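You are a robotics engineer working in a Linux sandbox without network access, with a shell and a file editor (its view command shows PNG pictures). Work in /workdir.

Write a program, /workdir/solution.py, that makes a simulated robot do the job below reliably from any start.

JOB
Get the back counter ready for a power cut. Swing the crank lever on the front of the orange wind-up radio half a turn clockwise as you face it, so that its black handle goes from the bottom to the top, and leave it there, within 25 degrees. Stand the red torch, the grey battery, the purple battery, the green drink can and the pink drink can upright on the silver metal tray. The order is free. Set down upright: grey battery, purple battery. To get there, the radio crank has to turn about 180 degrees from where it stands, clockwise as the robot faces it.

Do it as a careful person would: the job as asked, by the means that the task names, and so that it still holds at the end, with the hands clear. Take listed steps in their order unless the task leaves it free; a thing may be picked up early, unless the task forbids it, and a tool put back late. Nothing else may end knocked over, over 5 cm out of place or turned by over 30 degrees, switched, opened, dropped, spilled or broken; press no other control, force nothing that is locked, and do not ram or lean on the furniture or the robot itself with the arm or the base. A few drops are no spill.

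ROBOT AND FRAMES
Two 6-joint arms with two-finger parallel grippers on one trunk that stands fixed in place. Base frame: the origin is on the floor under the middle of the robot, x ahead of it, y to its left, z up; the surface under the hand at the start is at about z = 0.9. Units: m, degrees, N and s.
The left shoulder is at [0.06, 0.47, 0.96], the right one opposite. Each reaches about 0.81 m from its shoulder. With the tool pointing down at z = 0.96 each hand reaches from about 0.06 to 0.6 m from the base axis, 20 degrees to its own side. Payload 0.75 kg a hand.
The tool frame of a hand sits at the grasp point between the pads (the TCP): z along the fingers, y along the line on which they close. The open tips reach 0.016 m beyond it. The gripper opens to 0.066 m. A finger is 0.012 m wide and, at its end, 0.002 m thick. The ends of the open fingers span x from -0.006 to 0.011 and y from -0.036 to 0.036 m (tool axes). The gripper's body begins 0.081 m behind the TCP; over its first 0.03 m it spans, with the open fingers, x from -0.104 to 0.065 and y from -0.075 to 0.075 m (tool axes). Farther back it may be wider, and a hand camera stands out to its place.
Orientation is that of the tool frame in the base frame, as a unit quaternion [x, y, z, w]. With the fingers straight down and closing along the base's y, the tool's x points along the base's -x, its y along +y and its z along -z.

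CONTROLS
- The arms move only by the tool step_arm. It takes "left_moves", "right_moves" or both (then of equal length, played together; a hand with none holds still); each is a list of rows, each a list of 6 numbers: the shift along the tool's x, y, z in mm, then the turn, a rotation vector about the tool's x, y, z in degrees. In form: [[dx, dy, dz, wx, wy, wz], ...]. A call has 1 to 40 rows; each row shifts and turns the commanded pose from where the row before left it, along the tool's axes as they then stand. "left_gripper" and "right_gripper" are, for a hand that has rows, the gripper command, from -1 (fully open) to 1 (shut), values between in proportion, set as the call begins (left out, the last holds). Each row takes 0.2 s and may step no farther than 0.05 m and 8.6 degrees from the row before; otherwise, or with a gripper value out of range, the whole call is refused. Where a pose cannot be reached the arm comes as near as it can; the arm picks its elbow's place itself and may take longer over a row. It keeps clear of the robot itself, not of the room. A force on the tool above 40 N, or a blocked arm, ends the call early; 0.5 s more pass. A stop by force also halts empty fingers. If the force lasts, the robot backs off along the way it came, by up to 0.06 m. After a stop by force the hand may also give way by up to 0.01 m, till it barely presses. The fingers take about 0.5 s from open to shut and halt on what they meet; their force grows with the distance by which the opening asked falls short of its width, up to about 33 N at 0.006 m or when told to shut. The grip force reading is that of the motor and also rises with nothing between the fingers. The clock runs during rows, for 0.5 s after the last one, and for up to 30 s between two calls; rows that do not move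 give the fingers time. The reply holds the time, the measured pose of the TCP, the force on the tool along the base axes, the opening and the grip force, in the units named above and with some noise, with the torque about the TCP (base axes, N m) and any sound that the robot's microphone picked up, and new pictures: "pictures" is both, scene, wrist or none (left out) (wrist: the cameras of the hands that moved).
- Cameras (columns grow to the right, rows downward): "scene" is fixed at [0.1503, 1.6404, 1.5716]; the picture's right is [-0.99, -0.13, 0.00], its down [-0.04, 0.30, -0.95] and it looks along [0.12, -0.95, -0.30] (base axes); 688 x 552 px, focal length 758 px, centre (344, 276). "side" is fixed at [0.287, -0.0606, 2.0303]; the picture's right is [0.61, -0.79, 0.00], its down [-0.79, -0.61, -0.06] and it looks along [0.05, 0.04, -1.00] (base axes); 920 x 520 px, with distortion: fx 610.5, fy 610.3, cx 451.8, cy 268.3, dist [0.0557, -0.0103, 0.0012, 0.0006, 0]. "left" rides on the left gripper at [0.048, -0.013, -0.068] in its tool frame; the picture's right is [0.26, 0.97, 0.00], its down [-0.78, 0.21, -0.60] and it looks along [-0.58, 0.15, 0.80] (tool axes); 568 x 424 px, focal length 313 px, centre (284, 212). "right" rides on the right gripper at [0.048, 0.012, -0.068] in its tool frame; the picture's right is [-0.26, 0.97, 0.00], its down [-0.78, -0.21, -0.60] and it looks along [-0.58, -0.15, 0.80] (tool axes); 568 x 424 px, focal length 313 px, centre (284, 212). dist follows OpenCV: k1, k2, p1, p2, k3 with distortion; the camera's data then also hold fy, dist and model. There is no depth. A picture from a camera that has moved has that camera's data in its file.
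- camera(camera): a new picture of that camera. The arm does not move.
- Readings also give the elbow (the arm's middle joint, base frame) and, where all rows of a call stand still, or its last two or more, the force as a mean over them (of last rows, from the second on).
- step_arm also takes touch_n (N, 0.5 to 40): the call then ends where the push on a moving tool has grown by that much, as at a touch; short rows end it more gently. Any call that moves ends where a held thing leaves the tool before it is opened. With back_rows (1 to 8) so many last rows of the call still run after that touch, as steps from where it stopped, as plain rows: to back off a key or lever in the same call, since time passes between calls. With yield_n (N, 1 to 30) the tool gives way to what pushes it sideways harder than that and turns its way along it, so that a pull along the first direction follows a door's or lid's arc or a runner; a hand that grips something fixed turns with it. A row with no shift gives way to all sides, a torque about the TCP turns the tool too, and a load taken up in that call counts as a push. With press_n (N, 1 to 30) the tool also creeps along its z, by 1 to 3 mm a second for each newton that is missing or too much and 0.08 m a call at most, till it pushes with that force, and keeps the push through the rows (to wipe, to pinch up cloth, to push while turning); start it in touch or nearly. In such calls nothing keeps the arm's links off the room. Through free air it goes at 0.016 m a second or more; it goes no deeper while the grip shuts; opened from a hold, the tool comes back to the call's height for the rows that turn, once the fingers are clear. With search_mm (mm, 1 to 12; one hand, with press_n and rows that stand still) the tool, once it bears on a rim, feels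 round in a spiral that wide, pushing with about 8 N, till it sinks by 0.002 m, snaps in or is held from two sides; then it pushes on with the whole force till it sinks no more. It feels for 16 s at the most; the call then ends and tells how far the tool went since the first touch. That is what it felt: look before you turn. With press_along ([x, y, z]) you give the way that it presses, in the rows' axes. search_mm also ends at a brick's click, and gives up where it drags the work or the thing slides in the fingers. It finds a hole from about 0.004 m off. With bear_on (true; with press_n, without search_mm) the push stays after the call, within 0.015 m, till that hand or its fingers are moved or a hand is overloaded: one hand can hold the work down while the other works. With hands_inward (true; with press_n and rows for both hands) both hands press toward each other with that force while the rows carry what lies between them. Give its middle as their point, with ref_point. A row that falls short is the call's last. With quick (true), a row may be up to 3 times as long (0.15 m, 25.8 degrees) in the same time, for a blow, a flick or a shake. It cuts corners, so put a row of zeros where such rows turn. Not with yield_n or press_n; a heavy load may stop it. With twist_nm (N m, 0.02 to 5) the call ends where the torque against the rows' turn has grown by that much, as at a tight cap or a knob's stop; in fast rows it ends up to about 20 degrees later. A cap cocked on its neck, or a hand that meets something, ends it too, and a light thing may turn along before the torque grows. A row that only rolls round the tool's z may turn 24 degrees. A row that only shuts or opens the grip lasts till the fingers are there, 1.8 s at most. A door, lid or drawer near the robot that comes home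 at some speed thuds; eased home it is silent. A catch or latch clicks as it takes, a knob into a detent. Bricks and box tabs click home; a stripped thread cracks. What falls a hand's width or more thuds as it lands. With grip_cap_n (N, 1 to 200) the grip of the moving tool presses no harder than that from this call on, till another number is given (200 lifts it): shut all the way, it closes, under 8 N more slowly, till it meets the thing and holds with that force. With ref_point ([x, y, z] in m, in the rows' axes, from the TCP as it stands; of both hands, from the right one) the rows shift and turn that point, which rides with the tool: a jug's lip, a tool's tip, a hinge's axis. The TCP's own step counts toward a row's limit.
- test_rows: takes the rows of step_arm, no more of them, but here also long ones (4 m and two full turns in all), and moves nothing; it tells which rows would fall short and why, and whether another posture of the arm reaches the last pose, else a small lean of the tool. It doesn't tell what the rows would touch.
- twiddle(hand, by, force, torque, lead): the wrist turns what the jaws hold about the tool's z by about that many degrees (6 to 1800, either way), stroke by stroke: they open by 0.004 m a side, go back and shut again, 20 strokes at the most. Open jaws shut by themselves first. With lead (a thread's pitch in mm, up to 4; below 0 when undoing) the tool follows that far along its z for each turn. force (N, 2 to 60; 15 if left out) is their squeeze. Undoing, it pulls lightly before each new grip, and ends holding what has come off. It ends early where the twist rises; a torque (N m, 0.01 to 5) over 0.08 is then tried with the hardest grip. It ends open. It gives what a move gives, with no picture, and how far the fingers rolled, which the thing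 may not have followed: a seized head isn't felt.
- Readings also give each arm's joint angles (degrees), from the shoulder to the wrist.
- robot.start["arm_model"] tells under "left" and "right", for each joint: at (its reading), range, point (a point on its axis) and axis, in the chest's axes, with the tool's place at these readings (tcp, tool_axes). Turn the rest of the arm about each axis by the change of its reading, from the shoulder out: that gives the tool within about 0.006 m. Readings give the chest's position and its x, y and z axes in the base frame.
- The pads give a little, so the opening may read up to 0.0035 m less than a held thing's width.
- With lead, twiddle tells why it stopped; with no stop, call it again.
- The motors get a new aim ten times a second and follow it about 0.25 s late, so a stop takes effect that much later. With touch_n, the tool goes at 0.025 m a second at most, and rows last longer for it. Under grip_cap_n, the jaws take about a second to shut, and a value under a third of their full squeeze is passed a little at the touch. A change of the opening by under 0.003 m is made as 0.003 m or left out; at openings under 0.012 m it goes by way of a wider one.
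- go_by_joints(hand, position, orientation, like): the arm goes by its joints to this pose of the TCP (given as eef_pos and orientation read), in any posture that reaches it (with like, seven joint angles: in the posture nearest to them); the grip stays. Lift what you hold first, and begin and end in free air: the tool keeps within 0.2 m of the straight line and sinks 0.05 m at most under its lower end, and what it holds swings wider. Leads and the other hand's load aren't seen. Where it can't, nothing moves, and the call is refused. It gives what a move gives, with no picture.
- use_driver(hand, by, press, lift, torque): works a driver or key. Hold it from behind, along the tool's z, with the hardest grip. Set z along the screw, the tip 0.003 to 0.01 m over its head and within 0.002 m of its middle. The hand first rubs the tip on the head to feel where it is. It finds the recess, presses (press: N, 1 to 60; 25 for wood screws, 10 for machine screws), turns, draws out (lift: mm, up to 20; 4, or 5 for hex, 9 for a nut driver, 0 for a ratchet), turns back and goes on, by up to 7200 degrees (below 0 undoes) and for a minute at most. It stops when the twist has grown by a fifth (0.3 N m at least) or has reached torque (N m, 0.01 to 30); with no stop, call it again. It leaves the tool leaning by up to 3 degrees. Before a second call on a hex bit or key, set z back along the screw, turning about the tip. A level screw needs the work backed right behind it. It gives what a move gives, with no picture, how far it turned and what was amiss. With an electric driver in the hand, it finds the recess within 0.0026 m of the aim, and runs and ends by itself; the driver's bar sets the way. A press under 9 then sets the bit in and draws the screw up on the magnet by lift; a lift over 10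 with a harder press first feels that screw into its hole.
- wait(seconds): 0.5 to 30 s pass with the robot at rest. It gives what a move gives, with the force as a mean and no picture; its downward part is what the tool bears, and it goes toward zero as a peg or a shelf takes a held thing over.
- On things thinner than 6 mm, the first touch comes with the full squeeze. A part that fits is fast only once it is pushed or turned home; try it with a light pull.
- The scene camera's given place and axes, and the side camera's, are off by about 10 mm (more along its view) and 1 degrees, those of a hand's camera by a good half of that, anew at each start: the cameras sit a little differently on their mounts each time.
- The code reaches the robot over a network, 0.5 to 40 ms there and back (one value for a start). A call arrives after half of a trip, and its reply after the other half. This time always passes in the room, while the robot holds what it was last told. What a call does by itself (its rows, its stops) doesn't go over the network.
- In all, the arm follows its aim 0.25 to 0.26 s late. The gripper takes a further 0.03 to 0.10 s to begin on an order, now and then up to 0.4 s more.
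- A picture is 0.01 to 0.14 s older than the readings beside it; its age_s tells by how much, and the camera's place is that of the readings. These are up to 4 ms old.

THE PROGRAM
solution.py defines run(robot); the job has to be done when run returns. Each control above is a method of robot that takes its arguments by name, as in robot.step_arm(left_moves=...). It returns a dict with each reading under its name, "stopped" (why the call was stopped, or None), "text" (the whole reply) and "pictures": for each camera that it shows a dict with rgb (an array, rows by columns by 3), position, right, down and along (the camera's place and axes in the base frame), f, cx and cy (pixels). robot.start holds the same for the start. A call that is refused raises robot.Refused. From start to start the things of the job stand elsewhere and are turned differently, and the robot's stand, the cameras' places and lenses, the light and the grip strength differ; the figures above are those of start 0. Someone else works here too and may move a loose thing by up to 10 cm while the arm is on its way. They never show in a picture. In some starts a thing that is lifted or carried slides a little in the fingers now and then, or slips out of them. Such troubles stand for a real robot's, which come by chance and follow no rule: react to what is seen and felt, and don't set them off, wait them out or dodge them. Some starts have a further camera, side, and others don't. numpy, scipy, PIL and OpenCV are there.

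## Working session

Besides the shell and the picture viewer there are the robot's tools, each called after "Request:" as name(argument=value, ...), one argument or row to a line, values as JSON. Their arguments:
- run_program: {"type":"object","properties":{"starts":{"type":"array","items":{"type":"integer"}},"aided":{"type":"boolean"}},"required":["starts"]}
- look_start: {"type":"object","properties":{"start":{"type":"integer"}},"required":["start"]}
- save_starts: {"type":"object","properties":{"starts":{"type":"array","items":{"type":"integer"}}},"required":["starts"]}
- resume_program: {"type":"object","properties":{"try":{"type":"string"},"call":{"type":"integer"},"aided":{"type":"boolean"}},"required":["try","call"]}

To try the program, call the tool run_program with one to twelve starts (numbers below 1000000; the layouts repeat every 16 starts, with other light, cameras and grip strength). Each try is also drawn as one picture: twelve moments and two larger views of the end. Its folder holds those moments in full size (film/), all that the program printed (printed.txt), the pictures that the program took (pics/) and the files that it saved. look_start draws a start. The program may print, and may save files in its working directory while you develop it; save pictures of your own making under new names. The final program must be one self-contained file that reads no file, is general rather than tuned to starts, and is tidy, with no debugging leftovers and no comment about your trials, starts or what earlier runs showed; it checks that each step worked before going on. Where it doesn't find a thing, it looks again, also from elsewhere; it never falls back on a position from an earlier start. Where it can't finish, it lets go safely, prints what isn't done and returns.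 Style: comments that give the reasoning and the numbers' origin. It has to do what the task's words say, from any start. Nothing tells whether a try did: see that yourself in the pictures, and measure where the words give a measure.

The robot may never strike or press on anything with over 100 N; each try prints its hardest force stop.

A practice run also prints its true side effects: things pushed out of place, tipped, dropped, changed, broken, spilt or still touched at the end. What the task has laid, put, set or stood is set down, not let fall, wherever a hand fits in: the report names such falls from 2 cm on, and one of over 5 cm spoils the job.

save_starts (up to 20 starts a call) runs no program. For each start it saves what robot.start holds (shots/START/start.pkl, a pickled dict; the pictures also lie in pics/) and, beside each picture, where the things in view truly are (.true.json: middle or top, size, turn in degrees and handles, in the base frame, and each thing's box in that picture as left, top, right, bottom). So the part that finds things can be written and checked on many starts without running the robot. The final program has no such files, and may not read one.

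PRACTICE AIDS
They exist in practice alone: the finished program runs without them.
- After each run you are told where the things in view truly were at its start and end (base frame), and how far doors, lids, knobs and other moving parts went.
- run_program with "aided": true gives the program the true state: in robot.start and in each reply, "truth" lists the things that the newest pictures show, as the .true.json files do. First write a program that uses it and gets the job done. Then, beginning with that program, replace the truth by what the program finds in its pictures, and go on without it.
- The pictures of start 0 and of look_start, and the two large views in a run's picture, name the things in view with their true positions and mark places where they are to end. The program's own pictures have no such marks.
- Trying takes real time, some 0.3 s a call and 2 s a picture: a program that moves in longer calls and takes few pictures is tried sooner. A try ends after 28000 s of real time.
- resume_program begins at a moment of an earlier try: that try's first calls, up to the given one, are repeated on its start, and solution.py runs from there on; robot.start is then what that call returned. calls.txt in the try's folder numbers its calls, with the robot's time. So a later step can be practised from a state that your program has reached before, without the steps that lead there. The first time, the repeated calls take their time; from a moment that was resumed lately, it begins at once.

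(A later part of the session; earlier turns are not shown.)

```bash
cd /workdir && cat src/30_solids.py src/40_fixtures.py
```

```text
# ---------------------------------------------------------------- the things that stand

class Solid:
    """A shape that is round about an axis.

    sides: (radius, height, radius, height) of each stretch of its profile.
    rings: (radius, height, face, weight) of each circle that shows as an edge; face is 1 or -1
           where it bounds an end face, whose far half shows from that end as well.
    head:  (radius, height) of a wide part that can hide the rest.
    """

    def __init__(self, sides, rings, head=None):
        self.sides, self.head = np.array(sides), head
        self.radius, self.height = self.sides[:, [0, 2]].max(), max(ring[1] for ring in rings)
        samples = []
        for r0, z0, r1, z1 in sides:
            count = max(2, round((z1 - z0) / 0.006))
            samples += [(r0 + (r1 - r0) * t, z0 + (z1 - z0) * t, (r1 - r0) / (z1 - z0), (z1 - z0) / count)
                        for t in (np.arange(count) + 0.5) / count]
        self.profile = np.array(samples).T
        self.rings = np.array([(*ring, a) for ring in rings for a in (np.arange(24) + 0.5) * np.pi / 12]).T

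    def frame(self, eye, foot, axis):
        """Axes with z along the shape and x toward the camera, and the camera's x and z in them."""
        level = ((eye - foot) * axis).sum(-1, keepdims=True)
        toward = eye - foot - level * axis
        away = np.linalg.norm(toward, axis=-1, keepdims=True) + 1e-9
        return np.stack([toward / away, np.cross(axis, toward / away), axis], -2), away, level

    def in_sight(self, local, away, level):
        if self.head is None:
            return 1.0
        x, y, z = np.moveaxis(local, -1, 0)
        t = (self.head[1] - z) / (level - z + 1e-9)
        return ~((t > 0.002) & (t < 1) & (np.hypot(x + (away - x) * t, y * (1 - t)) < self.head[0]))

    def outline(self, eye, foot, axis):
        """Points, tangents and weights of the edges that show, for many poses at once."""
        axes, away, level = self.frame(eye, foot, axis)
        r, z, slope, step = self.profile
        cos = np.clip((r + slope * (level - z)) / away, -1, 1)     # where the line of sight grazes it
        sin, one = np.sqrt(1 - cos * cos), np.ones_like(cos)
        points = [np.stack([r * cos, s * r * sin, z * one], -1) for s in (1, -1)]
        tangents = [np.stack([slope * cos, s * slope * sin, one], -1) * step[:, None] for s in (1, -1)]
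        weights = [sin > 0.2] * 2
        r, z, face, weight, a = self.rings
        each = np.ones_like(away)[..., None]
        points.append(np.stack([r * np.cos(a), r * np.sin(a), z], -1) * each)
        tangents.append(np.stack([-r * np.sin(a), r * np.cos(a), 0 * a], -1) * each * np.pi / 12)
        weights.append(weight * ((np.cos(a) * away > r) | (face * (level - z) > 0)))
        points, tangents, weights = (np.concatenate(x, 1) for x in (points, tangents, weights))
        return foot[:, None] + points @ axes, tangents @ axes, weights * self.in_sight(points, away, level)

    def band(self, eye, foot, axis, low, high):
        """Points on the surface between two heights and points just beside it, each with weights."""
        axes, away, level = self.frame(eye, foot, axis)
        if low == high:     # the top face, which shows from above only
            around = np.arange(8) * np.pi / 4
            for radii in ((0.3, 0.65), (1.25,)):
                local = np.array([[r * self.radius * np.cos(a), r * self.radius * np.sin(a), low]
                                  for r in radii for a in around])
                yield foot[:, None] + local @ axes, 1.0
            return
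        z = np.linspace(low, high, max(2, round((high - low) / 0.015)))
        r = np.interp(z, self.profile[1], self.profile[0])
        graze = np.arccos(np.clip(r / away, 0, 1))
        for grow, shares in ((0.0, (-0.6, -0.3, 0.0, 0.3, 0.6)), (0.005, (-1, 1))):
            local = np.concatenate([np.stack([(r + grow) * np.cos(s * graze), (r + grow) * np.sin(s * graze),
                                              z + 0 * graze], -1) for s in shares], 1)
            yield foot[:, None] + local @ axes, self.in_sight(local, away, level)


# Profiles as measured in close pictures.
CAN = Solid([(0.029, 0.0094, 0.029, 0.1186), (0.029, 0.1186, 0.0263, 0.126)],
            [(0.029, 0.0094, -1, 0.7), (0.029, 0.0175, 0, 1.0), (0.029, 0.1175, 0, 1.0), (0.0263, 0.127, 0, 0.5),
             (0.024, 0.134, 1, 1.3)])
TORCH = Solid([(0.0178, 0.0, 0.0178, 0.014), (0.0167, 0.014, 0.0167, 0.07), (0.0157, 0.07, 0.0157, 0.1043),
               (0.0157, 0.1043, 0.0256, 0.126), (0.0256, 0.126, 0.0256, 0.1385), (0.0265, 0.1385, 0.0265, 0.15)],
              [(0.0178, 0.0, -1, 1.0), (0.0265, 0.1385, 0, 1.0), (0.0265, 0.15, 1, 0.7)], head=(0.0265, 0.1385))
CELL = Solid([(0.0165, 0.0, 0.0165, 0.0585)], [(0.0165, 0.0, -1, 1.0), (0.0163, 0.0585, 1, 1.0)])

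# Each thing's shape, and its colours as (colour, from height, to height, weight). The cans'
# labels are partly cream and mirror the wood, so their own colour weighs more where it shows.
LOOKS = {
    "red torch": (TORCH, [("red", 0.005, 0.132, 0.75), ("black", 0.141, 0.148, 0.25)]),
    "grey battery": (CELL, [("dark grey", 0.006, 0.052, 1.0)]),
    "purple battery": (CELL, [("purple", 0.006, 0.055, 1.0)]),
    "green can": (CAN, [("green", 0.022, 0.114, 0.7), ("pink", 0.022, 0.114, -0.7), ("grey", 0.131, 0.131, 0.7)]),
    "pink can": (CAN, [("pink", 0.022, 0.114, 0.6), ("green", 0.022, 0.114, -0.7), ("grey", 0.131, 0.131, 0.7)]),
}
TILT_ERROR = 0.04       # radians by which a hand's camera usually differs from its reading
PRIOR = 0.004           # what a pose one usual error off costs, as a share of the outline
COUNTER_GRID = np.mgrid[0.22:0.8:0.006, -0.9:0.9:0.006].reshape(2, -1).T


def colour_score(view, name, foot, axis):
    """High where a thing in this pose shows its colours and what lies beside it doesn't."""
    solid, bands = LOOKS[name]
    total = 0.0
    for colour, low, high, weight in bands:
        inside, beside = solid.band(view.eye, foot, axis, low, high)
        found, seen = view.colour_match(colour, *inside)
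        total = total + weight * found / np.maximum(seen, 0.6)
        if weight > 0:
            found, seen = view.colour_match(colour, *beside)
            total = total - 0.6 * weight * found / np.maximum(seen, 0.3)
    return total


def peaks(rows, values, apart, count):
    """The best rows whose first two columns lie apart from each other."""
    chosen, values = [], values.copy()
    while len(chosen) < count and len(values) and values.max() > 0.3:
        chosen.append(rows[values.argmax()])
        values[np.linalg.norm(rows[:, :2] - chosen[-1][:2], axis=1) < apart] = -1
    return chosen


class Sighting:
    """Where one picture shows a thing.

    foot, axis:  its pose as the hand's readings would have it; the fingers go by this.
    place:       its middle on the counter, with the camera's tilt taken out.
    error:       how far that may be off.
    """

    def __init__(self, view, name, foot, axis, place, expected):
        solid = LOOKS[name][0]
        self.name, self.foot, self.axis, self.place = name, foot, axis, place
        middle = foot + axis * solid.height / 2
        self.range = np.linalg.norm(middle - view.eye)
        self.error = 0.003 + TILT_ERROR * np.linalg.norm(middle - view.tcp)
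        points, tangents, weights = solid.outline(view.eye, foot[None], axis[None])
        edges, seen = view.edge_match(points, tangents, weights, shrink_for(view, solid, middle, 110), False)
        self.seen = float(seen[0])
        self.enough = self.seen > (0.33 if expected else 0.6)      # less of it will do where it is known to be
        self.edges = float(edges[0]) / max(self.seen, 0.45 if expected else 0.6)
        self.colour = float(colour_score(view, name, foot[None], axis[None])[0])
        self.score = self.edges + 0.5 * self.colour
        self.hull = cv2.convexHull(np.float32(np.clip(view.project(points[0]), -2000, 2000)))

    def overlap(self, other):
        """The share of this one's patch in the picture that the other's covers."""
        return cv2.intersectConvexConvex(self.hull, other.hull)[0] / (cv2.contourArea(self.hull) + 1e-6)


def shrink_for(view, solid, middle, pixels):
    """How often to halve the picture till the thing is no wider than so many pixels."""
    width = 2 * solid.radius * view.focal / np.linalg.norm(middle - view.eye)
    return int(np.clip(np.ceil(np.log2(width / pixels)), 0, 2))


def fit_standing(view, name, seed, trust=None):
    """Fit an upright thing near a seed. The rows are x and y, a stretch along the line of sight
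    and two tilts, which stand for the error in the camera's reading."""
    solid = LOOKS[name][0]

    def poses(rows):
        middle = np.c_[rows[:, :2], np.full(len(rows), TOP + solid.height / 2)]
        middle = view.eye + (middle - view.eye) * np.exp(rows[:, 2:3])
        axis = unit(np.c_[rows[:, 3:], np.ones(len(rows))])
        foot = middle - axis * solid.height / 2
        return foot, axis, foot + np.cross(np.cross(axis, UP), foot - view.tcp)

    def score(rows, pixels, wide):
        foot, axis, place = poses(rows)
        shrink = shrink_for(view, solid, at_height(seed, TOP + solid.height / 2), pixels)
        edges, seen = view.edge_match(*solid.outline(view.eye, foot, axis), shrink, wide)
        odd = (rows[:, 3:] ** 2).sum(1) / TILT_ERROR ** 2 + ((place[:, 2] - TOP) / 0.007) ** 2
        if trust:
            odd += ((place[:, :2] - seed[:2]) ** 2).sum(1) / trust ** 2
        return edges + 0.3 * (1 - seen) + 0.3 * colour_score(view, name, foot, axis) - PRIOR * odd

    step = solid.radius / 3
    best, row = -9.0, None
    for _ in range(3):      # labels hold many edges, so one search alone can get stuck
        _, rough = maximise(lambda rows: score(rows, 60, True), [*seed[:2], 0, 0, 0], [step, step, 0.04, 0.03, 0.03], 6)
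        value, fine = maximise(lambda rows: score(rows, 110, False), rough, [0.001, 0.001, 0.02, 0.02, 0.02], 7, 128)
        if value > best:
            best, row = value, fine
        if best < 0.42:     # not worth another search
            break
    return Sighting(view, name, *(x[0] for x in poses(row[None])), expected=bool(trust))


def standing_seeds(view, name):
    """Places on the counter where the colours suggest the thing."""
    solid, bands = LOOKS[name]
    feet = np.c_[COUNTER_GRID, np.full(len(COUNTER_GRID), TOP)]
    feet = feet[np.linalg.norm(feet - view.eye, axis=1) < 0.8]
    colour = "grey" if solid is CAN else bands[0][0]
    heights = np.array([0.92, 0.96, 1.0] if solid is CAN else [0.25, 0.5, 0.75]) * solid.height
    feet = feet[view.colour_match(colour, feet[:, None] + heights[:, None] * UP)[0] > 0.25]
    if not len(feet):
        return []
    axis = np.tile(UP, (len(feet), 1))
    values = colour_score(view, name, feet, axis)
    feet, axis, values = (x[np.argsort(-values)[:600]] for x in (feet, axis, values))
    shrinks = np.array([shrink_for(view, solid, foot + UP * solid.height / 2, 45) for foot in feet])
    for shrink in set(shrinks):
        k = shrinks == shrink
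        values[k] = 0.5 * values[k] + view.edge_match(*solid.outline(view.eye, feet[k], axis[k]), shrink, True)[0]
    return peaks(feet, values, 1.2 * solid.radius, 3)

# ---------------------------------------------------------------- tray, boxes and radio

# Colour, length, width and height of the tray and of the two boxes that a hand could meet.
BOXES = {"tray": ("grey", 0.39, 0.27, 0.018), "basket": ("red", 0.345, 0.255, 0.065),
         "cash box": ("blue", 0.168, 0.25, 0.085)}


def box_score(views, name, rows, margins):
    """For rows of (x, y, yaw): how much of the box's border shows its colour inside and another
    outside, summed over the views."""
    colour, length, width, height = BOXES[name]
    along, across = np.linspace(-0.43, 0.43, 10) * length, np.linspace(-0.4, 0.4, 7) * width
    border = np.array([(u, s * width / 2, 0, s) for s in (1, -1) for u in along]
                      + [(s * length / 2, v, s, 0) for s in (1, -1) for v in across])
    phase = np.exp(1j * rows[:, 2:3])
    centre = rows[:, :1] + 1j * rows[:, 1:2]
    edge, outward = centre + phase * (border[:, 0] + 1j * border[:, 1]), phase * (border[:, 2] + 1j * border[:, 3])
    total = np.zeros(len(rows))
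    for view in views:
        # The outline runs along the foot of the sides that face the camera and the top of the others.
        facing = ((view.eye[0] + 1j * view.eye[1] - edge) * outward.conj()).real > 0
        z = TOP + height * np.where(facing, name == "tray", 1.0)
        for margin in margins:
            inner, outer = (view.index(view.project(np.stack([p.real, p.imag, z], -1)))
                            for p in (edge - margin * outward, edge + margin * outward))
            shade = view.colours[colour]
            total += (view.free[inner] * view.free[outer] * (shade[inner] - shade[outer])).mean(1) / len(margins)
        core = centre + 0.5 * (edge - centre)
        found, seen = view.colour_match(colour, np.stack([core.real, core.imag, 0 * z + TOP + height / 2], -1))
        total -= 0.5 * (seen - found)
    return total


def fit_box(views, name, near=None):
    """(score, (x, y, yaw)) of a box anywhere on the counter, or close to an earlier pose."""
    if near is None:
        rows = np.mgrid[0.32:0.8:0.025, -0.95:1.0:0.025, 0:np.pi:np.pi / 14].reshape(3, -1).T
        middles = np.c_[rows[:, :2], np.full(len(rows), TOP + 0.02)][:, None]
        around = np.array([[0.05, 0, 0], [-0.05, 0, 0], [0, 0.05, 0], [0, -0.05, 0]])
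        rows = rows[sum(view.colour_match(BOXES[name][0], middles + around)[0] for view in views) > 0.4]
    else:
        rows = near + np.mgrid[-0.12:0.121:0.02, -0.12:0.121:0.02, -0.6:0.61:0.15].reshape(3, -1).T
    if not len(rows):
        return 0.0, None
    values = np.concatenate([box_score(views, name, part, [0.025]) for part in np.array_split(rows, 1 + len(rows) // 3000)])
    margins = [0.005, 0.012, 0.02]
    return max((maximise(lambda rows: box_score(views, name, rows, margins), seed, [0.015, 0.015, 0.1], 8, 128)
                for seed in peaks(rows, values + 1, 0.04, 3)), key=lambda result: result[0])


# The radio is bolted square to the counter. Its parts are given from the crank's pivot on its
# front, as measured in close pictures.
PIVOT_HEIGHT = 0.985
CRANK_RADIUS = 0.05
KNOB_DEPTH = 0.066      # from the front to the middle of the black handle
HUB_FRONT, KNOB_FRONT, LEVER_FRONT, LEVER_HALF = 0.024, 0.074, 0.0226, 0.0092
KNOB = Solid([(0.0104, 0.0, 0.0104, 0.018)], [(0.0104, 0.0, 0, 0.5), (0.0104, 0.018, 1, 1.0)])
HUB = Solid([(0.0141, 0.0, 0.0141, 0.01)], [(0.0141, 0.01, 1, 1.0)])
PANELS = [(-0.038, 0.0312, 0.0725, 0.0915),     # display: y from and to, z from and to
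          (0.0694, 0.1326, 0.0826, 0.094),      # name plate
          (0.08, 0.14, -0.0726, 0.0008)]        # grille
ORANGE_SPOTS = np.array([[0, y, z] for y in (-0.055, -0.03, 0.035, 0.06) for z in (-0.06, -0.03, 0.03, 0.055)]
                        + [[0, y, 0.018] for y in (0.085, 0.125)] + [[0, 0.05, 0.085], [0, -0.052, 0.08]])


def crank_arm(degrees):
    """From the pivot toward the handle; 0 is down, and clockwise as the robot faces it passes +y."""
    angle = np.radians(degrees)
    return np.stack([0 * angle, np.sin(angle), -np.cos(angle)], -1)


def handle_offset(degrees):
    return CRANK_RADIUS * crank_arm(degrees) - [KNOB_DEPTH, 0, 0]


def radio_colours(view, pivot, axes):
    """High where the front is orange, and its panels and what lies beside it aren't."""
    def orange(local):
        found, seen = view.colour_match("orange", pivot[:, None] + np.asarray(local, float) @ axes)
        return found + 0.3 * (1 - seen)

    beyond = [[0.04, y, z] for y in (-0.13, 0.2) for z in (-0.04, 0.04)] + [[0, y, -0.105] for y in (-0.03, 0.1)]
    total = orange(ORANGE_SPOTS) - 0.5 * orange(beyond) - 0.3 * orange([[-HUB_FRONT, 0, 0]])
    for y0, y1, z0, z1 in PANELS:
        total -= 0.2 * orange([[0, y0 + t * (y1 - y0), (z0 + z1) / 2] for t in (0.15, 0.5, 0.85)])
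    return total


def radio_outline(view, pivot, axes, angle):
    """Points, tangents and weights of the panels' borders, the hub, the lever and the handle."""
    corners = np.array([[[0, y0, z0], [0, y1, z0], [0, y1, z1], [0, y0, z1]] for y0, y1, z0, z1 in PANELS])
    lines = np.roll(corners, -1, 1) - corners
    local = (corners + np.linspace(0.1, 0.9, 5)[:, None, None, None] * lines).reshape(-1, 3)
    parts = [(pivot[:, None] + local @ axes, np.tile(lines.reshape(-1, 3) / 5, (5, 1)) @ axes,
              np.full((len(pivot), len(local)), 0.7))]
    out = -axes[:, 0]
    arm, side = ((crank_arm(a)[:, None] @ axes)[:, 0] for a in (angle, angle + 90))
    parts.append(HUB.outline(view.eye, pivot + (HUB_FRONT - HUB.height) * out, out))
    parts.append(KNOB.outline(view.eye, pivot + CRANK_RADIUS * arm + (KNOB_FRONT - KNOB.height) * out, out))
    reach = np.linspace(0.017, 0.037, 6)[:, None]
    for s in (1, -1):
        line = (pivot + LEVER_FRONT * out + s * LEVER_HALF * side)[:, None] + reach * arm[:, None]
        parts.append((line, 0 * line + 0.004 * arm[:, None], np.ones(line.shape[:2])))
    return [np.concatenate(x, 1) for x in zip(*parts)]


class RadioSighting:
    """The radio in one picture, looked for anywhere or within `trust` of a known pivot.

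    place:   its pivot, with the camera's tilt taken out.
    handle:  the black handle as the hand's readings would have it.
    angle:   the crank's angle against the radio's own panels.
    """

    def __init__(self, view, near=None, trust=0.01):
        seed = near
        if near is None:
            grid = np.mgrid[0.55:0.85:0.012, -0.45:0.45:0.008, -0.032:0.033:0.008].reshape(3, -1).T + PIVOT_HEIGHT * UP
            seed = grid[radio_colours(view, grid, np.eye(3)).argmax()]
        shrink = int(CRANK_RADIUS * view.focal / np.linalg.norm(seed - view.eye) > 50)

        def poses(rows):
            pivot, axes = rows[:, :3], Rotation.from_rotvec(rows[:, 3:6]).as_matrix().transpose(0, 2, 1)
            handle = pivot + (handle_offset(rows[:, 6])[:, None] @ axes)[:, 0]
            return pivot, axes, handle, view.tcp + (axes @ (pivot - view.tcp)[..., None])[..., 0]

        def score(rows, shrink, wide):
            pivot, axes, handle, place = poses(rows)
            edges, seen = view.edge_match(*radio_outline(view, pivot, axes, rows[:, 6]), shrink, wide)
            black = view.colour_match("black", handle[:, None] + 0.005 * np.r_[np.eye(3), -np.eye(3)])[0]
            odd = (rows[:, 3:6] ** 2).sum(1) / TILT_ERROR ** 2 + ((place[:, 2] - PIVOT_HEIGHT) / 0.01) ** 2
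            if near is not None:
                odd += ((place - near)[:, :2] ** 2).sum(1) / trust ** 2
            return edges + 0.3 * (1 - seen) + 0.3 * radio_colours(view, pivot, axes) + 0.15 * black - PRIOR * odd

        # Every eighth of a turn is tried, so the angle doesn't depend on what the hand believes it did.
        results = [(0.0, np.array([*seed, 0, 0, 0, angle])) for angle in range(0, 360, 45)]
        for keep, level, wide, spread in ((8, shrink, True, [0.01, 0.007, 0.007, 0.03, 0.03, 0.03, 15]),
                                          (3, 0, True, [0.004, 0.002, 0.002, 0.02, 0.02, 0.02, 8]),
                                          (3, 0, False, [0.002, 0.001, 0.001, 0.02, 0.02, 0.02, 4])):
            results = sorted((maximise(lambda rows: score(rows, level, wide), row, spread, 9) for _, row in results[:keep]),
                             key=lambda result: -result[0])
        row = results[0][1]
        pivot, axes, handle, place = poses(row[None])
        edges, seen = view.edge_match(*radio_outline(view, pivot, axes, row[None, 6]), 0, False)
        self.score = float(edges[0]) / max(float(seen[0]), 0.5)
        self.angle = (row[6] + 90) % 360 - 90
        self.handle, self.place = handle[0], at_height(place[0], PIVOT_HEIGHT)
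        self.error = 0.003 + TILT_ERROR * np.linalg.norm(pivot[0] - view.tcp)
```

```bash
cd /workdir && cat src/50_reach.py src/60_scene.py
```

```text
# ---------------------------------------------------------------- reach and clearance

UPPER_ARM, FOREARM, WRIST_TO_TCP = 0.3059, 0.3, 0.2     # from robot.start["arm_model"]
SAG = 0.012     # how far under its command a moving hand may well be


def risk(gap):
    """Cost of a gap: 1 at a touch, and falling by e with each usual error of the hand's place."""
    return np.exp(np.minimum(-gap / 0.008, 6))


def arm_shape(hand, tcp, axes):
    """Elbow and wrist for tool poses, and how much reach is left (m; a joint's degree counts 2 mm)."""
    x, y, z = np.moveaxis(axes, -1, 0)
    wrist = tcp - WRIST_TO_TCP * z
    span = wrist - SHOULDER[hand]
    length, out = np.linalg.norm(span, axis=-1), unit(span * [1, 1, 0])
    pitch = np.arccos(span[..., 2] / length) - np.arccos(
        np.clip((UPPER_ARM ** 2 + length ** 2 - FOREARM ** 2) / (2 * UPPER_ARM * length), -1, 1))
    elbow = SHOULDER[hand] + UPPER_ARM * (np.sin(pitch)[..., None] * out + np.cos(pitch)[..., None] * UP)
    forearm, side = unit(wrist - elbow), np.cross(UP, out)
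    bend = np.degrees(np.arccos(np.clip((forearm * z).sum(-1), -1, 1)))
    swivel = np.degrees(np.arctan2((z * side).sum(-1), (z * np.cross(side, forearm)).sum(-1)))
    roll = np.degrees(np.arctan2((forearm * y).sum(-1), -(forearm * x).sum(-1)))
    # The wrist also keeps away from being straight, where it would have to flip over.
    degrees = np.min([81 - np.degrees(pitch), 126 - bend, bend - 5, 125 - abs(swivel), 175 - abs(roll)], 0)
    # Near a straight elbow, its friction reads as a force that can stop the arm in free air.
    short = UPPER_ARM + FOREARM - 0.002 - length
    spare = np.min([2 * short, 0.6 * short, span[..., 0] - 0.03, length - 0.15, 0.002 * degrees], 0)
    return elbow, wrist, spare


def hand_balls(hand, width):
    """Balls (x, y, z, radius in the tool frame) that cover the fingers, the body and the camera."""
    finger = [(0.002, 0.002, 0.009, 0.006), (0.001, 0.005, -0.005, 0.01), (0, 0.008, -0.022, 0.015),
              (0, 0.015, -0.042, 0.021), (0, 0.02, -0.065, 0.025)]
    body = [(-0.008, 0.055, -0.1, 0.024), (0.016, 0.055, -0.1, 0.022), (0, 0.025, -0.105, 0.03)]
    return np.array([(x, s * (width / 2 + y), z, r) for x, y, z, r in finger for s in (1, -1)]
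                    + [(x, s * y, z, r) for x, y, z, r in body for s in (1, -1)]
                    + [(0.053, 0.013 * INWARD[hand], -0.076, 0.016), (0.042, 0.013 * INWARD[hand], -0.1, 0.016),
                       (-0.082, 0, -0.103, 0.03), (-0.065, 0, -0.12, 0.028), (-0.035, 0, -0.13, 0.025),
                       (0, 0, -0.135, 0.035), (0, 0, -0.165, 0.035), (0, 0, -0.2, 0.035)])


def prism(middle, half=(0, 0), radius=0.0, bottom=0.0, top=TOP, yaw=0.0):
    """An upright obstacle: a rectangle grown by a radius."""
    return (float(middle[0]), float(middle[1]), yaw, *half, radius, bottom, top)


class Sweep:
    """The room that an arm takes at many poses."""

    def __init__(self, hand, poses, balls):
        tcp, axes = poses[..., :3], tool_axes(poses)
        elbow, wrist, self.spare = arm_shape(hand, tcp, axes)
        forearm = wrist[..., None, :] + np.linspace(0.15, 1, 7)[:, None] * (elbow - wrist)[..., None, :]
        centres = np.concatenate([tcp[..., None, :] + balls[:, :3] @ np.swapaxes(axes, -1, -2), forearm], -2)
        self.x, self.y, self.z = np.ascontiguousarray(np.moveaxis(centres, -1, 0), np.float32)
        self.radii = np.float32(np.r_[balls[:, 3], np.full(7, 0.035)])

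    def gap(self, obstacle):
        """Least distance to a prism, for each pose."""
        x, y, yaw, half_x, half_y, radius, bottom, top = np.float32(obstacle)
        u, v = self.x - x, self.y - y
        if half_x or half_y:
            u, v = (np.maximum(abs(u * np.cos(yaw) + v * np.sin(yaw)) - half_x, 0),
                    np.maximum(abs(v * np.cos(yaw) - u * np.sin(yaw)) - half_y, 0))
        level, over = np.sqrt(u * u + v * v) - radius, np.maximum(self.z - top, bottom - self.z)
        outside = np.sqrt(np.maximum(level, 0) ** 2 + np.maximum(over, 0) ** 2)
        return (outside + np.minimum(np.maximum(level, over), 0) - self.radii).min(-1)

    def cost(self, obstacles):
        return risk(self.spare) + sum(risk(self.gap(obstacle)) for obstacle in obstacles)


def to_polar(hand, poses):
    """Poses as (radius, bearing, z, azimuth less bearing, lean, roll) about the arm's shoulder.
    Straight lines in these numbers are what the arm does most easily."""
    span = poses[..., :3] - SHOULDER[hand]
    polar = poses.copy()
    polar[..., 0], polar[..., 1] = np.hypot(span[..., 0], span[..., 1]), heading(span)
    polar[..., 3] -= polar[..., 1]
    return polar


def from_polar(hand, polar):
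    poses, bearing = np.array(polar, float), np.radians(np.asarray(polar)[..., 1])
    poses[..., 3] += poses[..., 1]
    poses[..., :2] = SHOULDER[hand][:2] + poses[..., :1] * np.stack([np.cos(bearing), np.sin(bearing)], -1)
    return poses


def find_route(hand, start, goal, balls, obstacles, edge=None):
    """Poses from start to goal by way of two free corners. For a load, the counter's edge is given:
    it stays behind that and low where it can, so that it comes to no harm if it slips."""
    ends = to_polar(hand, np.array([start, goal]))
    metres = np.array([1, np.radians(ends[:, 0].mean()), 1, 0.002, 0.002, 0.001])

    def routes(rows, count):
        corners = ends[0] + np.array([[0], [0.2], [0.8], [1]]) * (ends[1] - ends[0]) + np.zeros((len(rows), 1, 1))
        corners[:, 1:3, :5] += rows.reshape(-1, 2, 5) / metres[:5]
        corners[..., 2] = np.maximum(corners[..., 2], ends[:, 2].min())
        legs = corners[:, :3, None] + np.linspace(0, 1, count + 1)[1:, None] * np.diff(corners, axis=1)[:, :, None]
        lengths = np.linalg.norm(np.diff(corners, axis=1) * metres, axis=-1)
        return from_polar(hand, legs.reshape(len(rows), -1, 6)), np.repeat(lengths / count, count, 1)

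    def score(rows):
        poses, steps = routes(rows, 9)
        cost = Sweep(hand, shifted(poses, -SAG * UP), balls).cost(obstacles)
        if edge is not None:
            cost += 0.4 * ramp(poses[..., 2] - ends[:, 2].max(), 0, 0.04) + 0.5 * ramp(poses[..., 0] - edge, 0.07, 0)
        return -cost.max(1) - ((cost + 0.02) * steps).sum(1) / 0.05

    spread = np.tile([0.04, 0.04, 0.03, 0.02, 0.01], 2)
    searches = [maximise(score, np.tile([inward, 0, up, 0, 0], 2), spread, 8, 64) for inward, up in ((0, 0), (-0.04, 0.1))]
    row = max([(score(np.zeros((1, 10)))[0] + 0.05, np.zeros(10)), *searches], key=lambda result: result[0])[1]
    return routes(row[None], 9)[0][0]

# ---------------------------------------------------------------- what is known of the counter

class Thing:
    """One of the five things: where it is believed to be, and how far that may be off."""

    def __init__(self, name, place, error):
        self.name, self.solid, self.place, self.error = name, LOOKS[name][0], place, error
        self.failed = []    # grasps that didn't work
        self.lost = False

    def prism(self):
        return prism(self.place, radius=self.solid.radius + 0.5 * self.error, top=TOP + self.solid.height)


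class Scene:
    """What is known of the counter, kept up to date from every picture."""

    def __init__(self):
        self.things, self.boxes = {}, {}
        self.tray = self.pivot = None
        self.pivot_error, self.angle = 0.03, 0.0

    def from_tray(self, local):
        spots = self.tray[0] + 1j * self.tray[1] + np.exp(1j * self.tray[2]) * (local[..., 0] + 1j * local[..., 1])
        return np.stack([spots.real, spots.imag, TOP + 0 * spots.real], -1)

    def to_tray(self, place):
        local = (place[0] - self.tray[0] + 1j * (place[1] - self.tray[1])) * np.exp(-1j * self.tray[2])
        return np.array([local.real, local.imag])

    def edge(self):
        """The counter's front edge; the radio is bolted down 0.435 behind it."""
        return self.pivot[0] - 0.435

    def prisms(self, *left_out):
        return {name: thing.prism() for name, thing in self.things.items() if name not in left_out}

    def fixtures(self, crank=True):
        """Everything but the five things. The counter's height is known better than any seen place,
        so it is given a few millimetres low, which weighs its gap accordingly."""
        x, y, _ = self.pivot
        found = [prism((x + 0.1, 0), (0.53, 2), top=TOP - 0.006),
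                 prism((x + 0.3, 0), (0.1, 2), top=3),                                  # wall
                 prism((x + 0.2, y + 0.7), (0.1, 0.4), bottom=1.15, top=3),             # key cabinet
                 prism((x + 0.044, y + 0.035), (0.044, 0.105), top=1.085),              # radio
                 prism((x + 0.08, y + 0.035), (0.01, 0.105), top=1.22),                 # its aerial
                 prism((x - 0.012, y + 0.11), radius=0.018, bottom=1.02, top=1.05)]     # its power switch
        if crank:
            side = CRANK_RADIUS * crank_arm(self.angle)[1] / 2
            found.append(prism((x - 0.04, y + side), (0.04, 0.012 + abs(side)), top=PIVOT_HEIGHT + 0.062))
        for name, pose in self.boxes.items():
            _, length, width, height = BOXES[name]
            found.append(prism(pose, (length / 2, width / 2), radius=0.015, top=TOP + height, yaw=pose[2]))
        for local, half in (((0.187, 0), (0.008, 0.13)), ((0, 0.127), (0.19, 0.008))):
            found += [prism(self.from_tray(s * np.array(local)), half, top=TOP + 0.012, yaw=self.tray[2]) for s in (1, -1)]
        return found

    def on_tray(self, name):
        thing = self.things.get(name)
        return bool(thing and not thing.lost and (abs(self.to_tray(thing.place)) < TRAY_FLOOR - thing.solid.radius + 0.008).all())

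    def plausible(self, sighting):
        """Clear enough, not a part of the radio, and no farther off than someone may have moved it."""
        x, y, _ = sighting.place - self.pivot
        thing = self.things.get(sighting.name)
        return (sighting.score > 0.62 and sighting.enough and sighting.range < 0.7
                and not (x > -0.03 and abs(y - 0.035) < 0.15 + x)
                and (thing is None or thing.lost or level_distance(sighting.place, thing.place) < 0.15))

    def sightings(self, view):
        """The best reading of one picture: no thing twice, and no two things in one patch of it."""
        rated = []
        for name in LOOKS:
            seeds, thing = standing_seeds(view, name), self.things.get(name)
            if thing and view.shows(thing.place + 0.8 * thing.solid.height * UP):
                rated.append((0.1, fit_standing(view, name, thing.place, thing.error + 0.005)))
            rated += [(0.0, fit_standing(view, name, seed)) for seed in seeds]
        kept = []
        for _, sighting in sorted(rated, key=lambda entry: -entry[0] - entry[1].score):
            if self.plausible(sighting) and not any(
                    other.name == sighting.name or sighting.overlap(other) > 0.55
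                    or level_distance(other.place, sighting.place) < 0.03 for other in kept):
                kept.append(sighting)
        return kept

    def see_things(self, views):
        """Take in what some pictures show of the five things. Gives the nearest sighting of each."""
        found, nearest = [sighting for view in views for sighting in self.sightings(view)], {}
        for name in LOOKS:
            own = [sighting for sighting in found if sighting.name == name]
            groups = [[b for b in own if level_distance(a.place, b.place) < 1.5 * (a.error + b.error)] for a in own]
            group = max(groups, key=lambda group: sum((s.score - 0.5) / s.error for s in group), default=None)
            if not group:
                continue
            place = np.average([s.place for s in group], 0, [s.error ** -2 for s in group])
            place, error = at_height(place, TOP), min(sighting.error for sighting in group)
            thing = self.things.get(name)
            if thing and not thing.lost and level_distance(place, thing.place) < 1.2 * (error + thing.error):
                thing.place = np.average([place, thing.place], 0, [error ** -2, thing.error ** -2])
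                thing.error = min(error, thing.error)
            elif max(sighting.score for sighting in group) > 0.72:      # a new place needs more proof
                thing = self.things.setdefault(name, Thing(name, place, error))
                thing.place, thing.error, thing.lost = place, error, False
            else:
                continue
            nearest[name] = min(group, key=lambda sighting: sighting.error)
        return nearest

    def see_radio(self, view):
        """Take in the radio if the picture shows it clearly."""
        sighting = RadioSighting(view, self.pivot, self.pivot_error + 0.005)
        if sighting.score < 0.42:
            return None
        if sighting.error < self.pivot_error + 0.002:
            self.pivot, self.pivot_error = sighting.place, sighting.error
        self.angle = sighting.angle
        return sighting
```

```bash
cd /workdir && cat src/70_plan.py src/80_arm.py
```

```text
# ---------------------------------------------------------------- order, grasps and spots

# Height of the grasp, width there and opening on the way in. Each is held above its middle, so it
# hangs upright, and far enough below its top to stay in the pads if it slides a little.
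Grip = namedtuple("Grip", "height width opening")
GRIPS = {CAN: Grip(0.095, 0.058, OPEN), TORCH: Grip(0.135, 0.053, OPEN), CELL: Grip(0.04, 0.033, 0.054)}
KNOB_OPENING = 0.046
CARRY_HEIGHT = 0.038    # clears the tray's rim of 0.018 though the arm sags
TRAY_FLOOR = np.array([0.18, 0.12])     # half the length and width inside the rim
CRANK = "crank"
Step = namedtuple("Step", "name hand take put")


def above(solid, grasp):
    """Straight over a grasp, with the fingertips a centimetre higher than the thing."""
    return shifted(grasp, UP * (solid.height - GRIPS[solid].height + 0.026))


def lookout(solid, grasp):
    """Drawn back from `above` till most of the thing is in sight. The camera sees no more steeply
    down than the fingers point, so a tall thing and a big lean need more room."""
    back = np.clip(1.1 * solid.height * np.tan(np.radians(grasp[..., 4:5])) - 0.1, 0.045, 0.1)
    return shifted(above(solid, grasp), 0.005 * UP - back * unit(tool_axes(grasp)[..., 2] * [1, 1, 0]))


class Ways:
    """Poses that a hand could use, each with the stages that lead to it, and what they cost."""

    def __init__(self, hand, stages, width, fixed, extra):
        self.poses, self.known = stages[0], {}
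        self.sweep = Sweep(hand, np.array(stages), hand_balls(hand, width))
        self.base = extra + risk(self.sweep.spare.min(0)) + sum(map(self.near, fixed))

    def near(self, obstacle):
        if obstacle not in self.known:
            self.known[obstacle] = risk(self.sweep.gap(obstacle).min(0))
        return self.known[obstacle]

    def cost(self, obstacles):
        return self.base + sum(map(self.near, obstacles))


class Carry:
    """The ways for one hand to stand one thing on the tray. It keeps its lean from the grasp to
    the spot, so the thing comes down as upright as it stood."""

    def __init__(self, scene, thing, hand):
        self.thing, self.hand = thing, hand
        solid, fixed = thing.solid, scene.fixtures()
        grip = GRIPS[solid]
        lean, swing = np.array([25, 35, 45, 55, 62])[:, None, None], np.arange(-45, 46, 15)
        awkward = 0.03 * (swing / 45) ** 2 + 0.03 * ((lean - 42) / 20) ** 2

        def grasps(places):
            points = at_height(places, TOP + grip.height)[:, None]
            poses = make_poses(points, heading(points - SHOULDER[hand]) + swing, lean)
            return [poses, above(solid, poses), lookout(solid, poses)]

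        self.take = Ways(hand, grasps(thing.place[None]), grip.opening, fixed, awkward)
        self.take.base += sum(0.3 * np.exp(-(((self.take.poses - pose)[..., 3:5] / 12) ** 2).sum(-1)) for pose in thing.failed)
        local = np.mgrid[-0.125:0.126:0.03125, -0.066:0.067:0.033].reshape(2, -1).T
        self.spots = scene.from_tray(local)
        rim = risk(TRAY_FLOOR - abs(local) - solid.radius - 0.008).sum(1)
        way = thing.place - self.spots
        stages = grasps(self.spots)
        stages.append(shifted(stages[0], (0.06 * unit(way) + CARRY_HEIGHT * UP)[:, None]))
        self.put = Ways(hand, stages, grip.opening, fixed, awkward + (rim + 0.3 * np.linalg.norm(way, axis=1))[:, None])

    def choices(self, others):
        """(cost, step, what stands there afterwards) for the best few spots."""
        take, put = self.take.cost(others)[:, 0], self.put.cost(others)
        total = take.min(1)[:, None] + put.min(2)
        for x, y, *_, radius, _, _ in others:
            total += risk(np.linalg.norm(self.spots[:, :2] - [x, y], axis=1) - radius - self.thing.solid.radius - 0.012)
        for spot in np.argsort(total.min(0))[:20]:
            k = total[:, spot].argmin()
            step = Step(self.thing.name, self.hand, self.take.poses[k, 0, take[k].argmin()],
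                        self.put.poses[k, spot, put[k, spot].argmin()])
            yield total[k, spot], step, Thing(self.thing.name, self.spots[spot], 0.01).prism()


def crank_poses(handle, angle, azimuth, lean, late):
    """Poses at the handle, rolled so that a pad pushes it squarely round. The wrist can't roll
    the whole half turn, so from the level position on (late) the other pad does the pushing."""
    poses = make_poses(handle, azimuth, lean)
    x, y, _ = np.moveaxis((crank_arm(angle + 90 - 180 * late)[..., None] * tool_axes(poses)).sum(-2), -1, 0)
    poses[..., 5] = np.degrees(np.arctan2(-x, y))
    return poses


class Swing:
    """The ways for one hand to hold the crank's handle, at each 15 degrees of its turn. The pad
    should face the way that it pushes, and the elbow stay bent: near a straight elbow its friction
    reads as a force that nearly reaches the robot's limit by itself."""

    def __init__(self, scene, hand):
        self.hand, self.start = hand, scene.angle
        self.angles, self.late = np.r_[0:91:15, 90:181:15][:, None], np.repeat([False, True], 7)[:, None]
        azimuth, lean = np.mgrid[-10:41:5, 35:76:5].reshape(2, -1)
        poses = crank_poses(scene.pivot + handle_offset(self.angles), self.angles, INWARD[hand] * azimuth, lean, self.late)
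        fingers = tool_axes(poses)[..., 2]
        stretch = np.linalg.norm(poses[..., :3] - WRIST_TO_TCP * fingers - SHOULDER[hand], axis=-1)
        awkward = (0.4 * (fingers * crank_arm(self.angles + 90)).sum(-1) ** 2 + 0.4 * (np.maximum(stretch - 0.51, 0) / 0.07) ** 2
                   + 0.03 * ((lean - 55) / 20) ** 2 + 0.03 * (azimuth / 30) ** 2)
        self.ways = Ways(hand, [poses, backed(poses, 0.06)], KNOB_OPENING, scene.fixtures(crank=False), awkward)

    def hold(self, angle, late, others, now=None):
        """The best azimuth and lean for an angle, and not far from those of a present pose."""
        k = (abs(self.angles - angle) + 360 * (self.late != late)).argmin()
        options, cost = self.ways.poses[k, :, 3:5], self.ways.cost(others)[k]
        if now is not None:
            cost = cost + 0.05 * (((options - now[3:5]) / 10) ** 2).sum(1)
        return options[cost.argmin()]

    def choices(self, others):
        ahead = self.angles[:, 0] > min(self.start, 180) - 15
        yield self.ways.cost(others).min(1)[ahead].max(), Step(CRANK, self.hand, None, None), None


def plan(scene, todo, first=None):
    """The cheapest order of the open steps, with a hand, a grasp and a spot for each: a beam search
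    that keeps the best few beginnings for each set of finished steps."""
    options = {}
    for name in todo:
        both = [Swing(scene, hand) if name == CRANK else Carry(scene, scene.things[name], hand) for hand in HANDS]
        alone = [next(option.choices([]))[0] for option in both]
        options[name] = [option for option, cost in zip(both, alone) if cost < min(alone) + 0.5]
    beam = [(0.0, [], scene.prisms())]
    for _ in todo:
        grown = {}
        for cost, steps, stands in beam:
            done = {step.name for step in steps}
            for name in [first] if first and not done else [name for name in todo if name not in done]:
                others = {other: stand for other, stand in stands.items() if other != name}
                for option in options[name]:
                    for extra, step, stand in option.choices(list(others.values())):
                        after = {**others, name: stand} if stand else others
                        grown.setdefault(frozenset(done | {name}), []).append((cost + extra, steps + [step], after))
        beam = []
        for group in grown.values():
            group.sort(key=lambda entry: entry[0])
            distinct = {frozenset(entry[2].values()): entry for entry in reversed(group)}
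            beam += sorted(distinct.values(), key=lambda entry: entry[0])[:15]
    return beam[0][:2]

# ---------------------------------------------------------------- one arm

class Setback(Exception):
    """A step didn't work out; the job looks again and plans anew."""


class Arm:
    """One arm. Rows are relative to the commanded pose, so that is kept here beside the readings."""

    def __init__(self, robot, hand):
        self.robot, self.hand = robot, hand
        self.mount, self.opening = np.zeros(3), OPEN
        self.read(robot.start)
        self.command = self.tcp, self.axes
        self.pose = make_poses(self.tcp, heading(-self.axes[:, 0]), 0)

    def read(self, reply):
        self.tcp = np.array(reply[self.hand + "_eef_pos"])
        self.axes = Rotation.from_quat(reply[self.hand + "_orientation"]).as_matrix()
        self.width, self.picture = reply[self.hand + "_width"], reply["pictures"].get(self.hand)

    def play(self, frames, rest=2, **options):
        """Command (point, axes) frames in turn, then stand still. Gives why it stopped, if it did."""
        rows = []
        for point, axes in frames:
            start, start_axes = self.command
            spin = turn_vector(start_axes.T @ axes)
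            count = 1 + int(max(np.linalg.norm(point - start) / 0.045, np.degrees(np.linalg.norm(spin)) / 8))
            rows += [np.r_[1000 * (point - start) @ start_axes @ turn(spin * k / count), np.degrees(spin)] / count
                     for k in range(count)]
            self.command = point, axes
        rows = np.array(rows + [np.zeros(6)] * rest).tolist()
        for k in range(0, len(rows), 40):
            reply = self.robot.step_arm(**{self.hand + "_moves": rows[k:k + 40]}, **options)
            self.read(reply)
            if reply["stopped"]:    # the command then starts again from where the tool is
                self.command = self.tcp, self.axes
                return reply["stopped"]
        return None

    def follow(self, poses, speed=0.15, **options):
        """Go through poses at about a speed in m/s, easing in and out."""
        poses = np.vstack([self.pose, poses])
        legs = np.diff(poses, axis=0)
        rows = np.maximum(np.linalg.norm(legs[:, :3], axis=1) / (0.2 * speed), abs(legs[:, 3:]).sum(1) / (40 * speed))
        marks = np.r_[0, np.cumsum(rows + 1e-6)]
        pace = np.sin(np.linspace(0.25, np.pi - 0.25, 1 + int(1.3 * marks[-1]))) ** 0.5
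        poses = np.array([np.interp(marks[-1] * np.cumsum(pace) / pace.sum(), marks, column) for column in poses.T]).T
        stopped = self.play(zip(poses[:, :3], tool_axes(poses)), **options)
        self.pose = poses[-1]
        if stopped:
            self.pose = np.r_[self.tcp, poses[np.linalg.norm(poses[:, :3] - self.tcp, axis=1).argmin(), 3:]]
            raise Setback(stopped)

    def shift(self, shift, speed=0.06, **options):
        self.follow(shifted(self.pose, shift), speed, **options)

    def rise(self, height):
        """Straight up till the readings show a height; far out, the tool trails by up to 0.03 m."""
        for _ in range(4):
            if self.tcp[2] < height - 0.004:
                self.shift((height - self.tcp[2]) * UP, 0.05, rest=1)

    def settle(self, point, tolerance):
        """The joints' friction leaves the tool some millimetres off its command, so the command is
        moved by what is missing, till that is within a tolerance: ahead, to the side and up."""
        side = unit(self.axes[:, 1] * [1, 1, 0])
        frame = np.array([np.cross(side, UP), side, UP])
        for _ in range(7):
            missing = frame @ (point - self.tcp)
            if (abs(missing) <= tolerance).all():
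                return
            self.shift(np.clip(0.8 * missing * (abs(missing) > 0.5 * np.array(tolerance)), -0.01, 0.01) @ frame, rest=1)

    def fingers(self, opening, rest=4, **options):
        self.opening = opening
        self.play([], rest, **{self.hand + "_gripper": 1 - 2 * opening / OPEN}, **options)

    def look(self):
        self.play([], 1, pictures="wrist")
        return self.view()

    def view(self):
        return View(self.picture, (self.tcp, self.axes), self.width, self.mount)

    def lean_on(self, pose, force):
        """The frame to command so that the tool, held at a pose, pushes with a force. The three big
        joints give way like springs, of about 210, 190 and 250 N m a radian."""
        point, axes = pose[:3], tool_axes(pose)
        elbow, wrist, _ = arm_shape(self.hand, point, axes)
        shoulder = SHOULDER[self.hand]
        side = np.cross(UP, unit((wrist - shoulder) * [1, 1, 0]))
        for joint, axis, stiffness in ((elbow, side, 250), (shoulder, side, 190), (shoulder, UP, 210)):
            give = turn(axis * (np.cross(pose[:3] - joint, force) @ axis) / stiffness)
            point, axes = joint + give @ (point - joint), give @ axes
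        return point, axes

    def push(self):
        """The force of the tool, told by how far it trails its command."""
        pose = np.r_[self.tcp, self.pose[3:]]
        give = np.array([self.lean_on(pose, force)[0] - self.tcp for force in np.eye(3)]).T
        return np.linalg.solve(give + 0.0002 * np.eye(3), self.command[0] - self.tcp)
```

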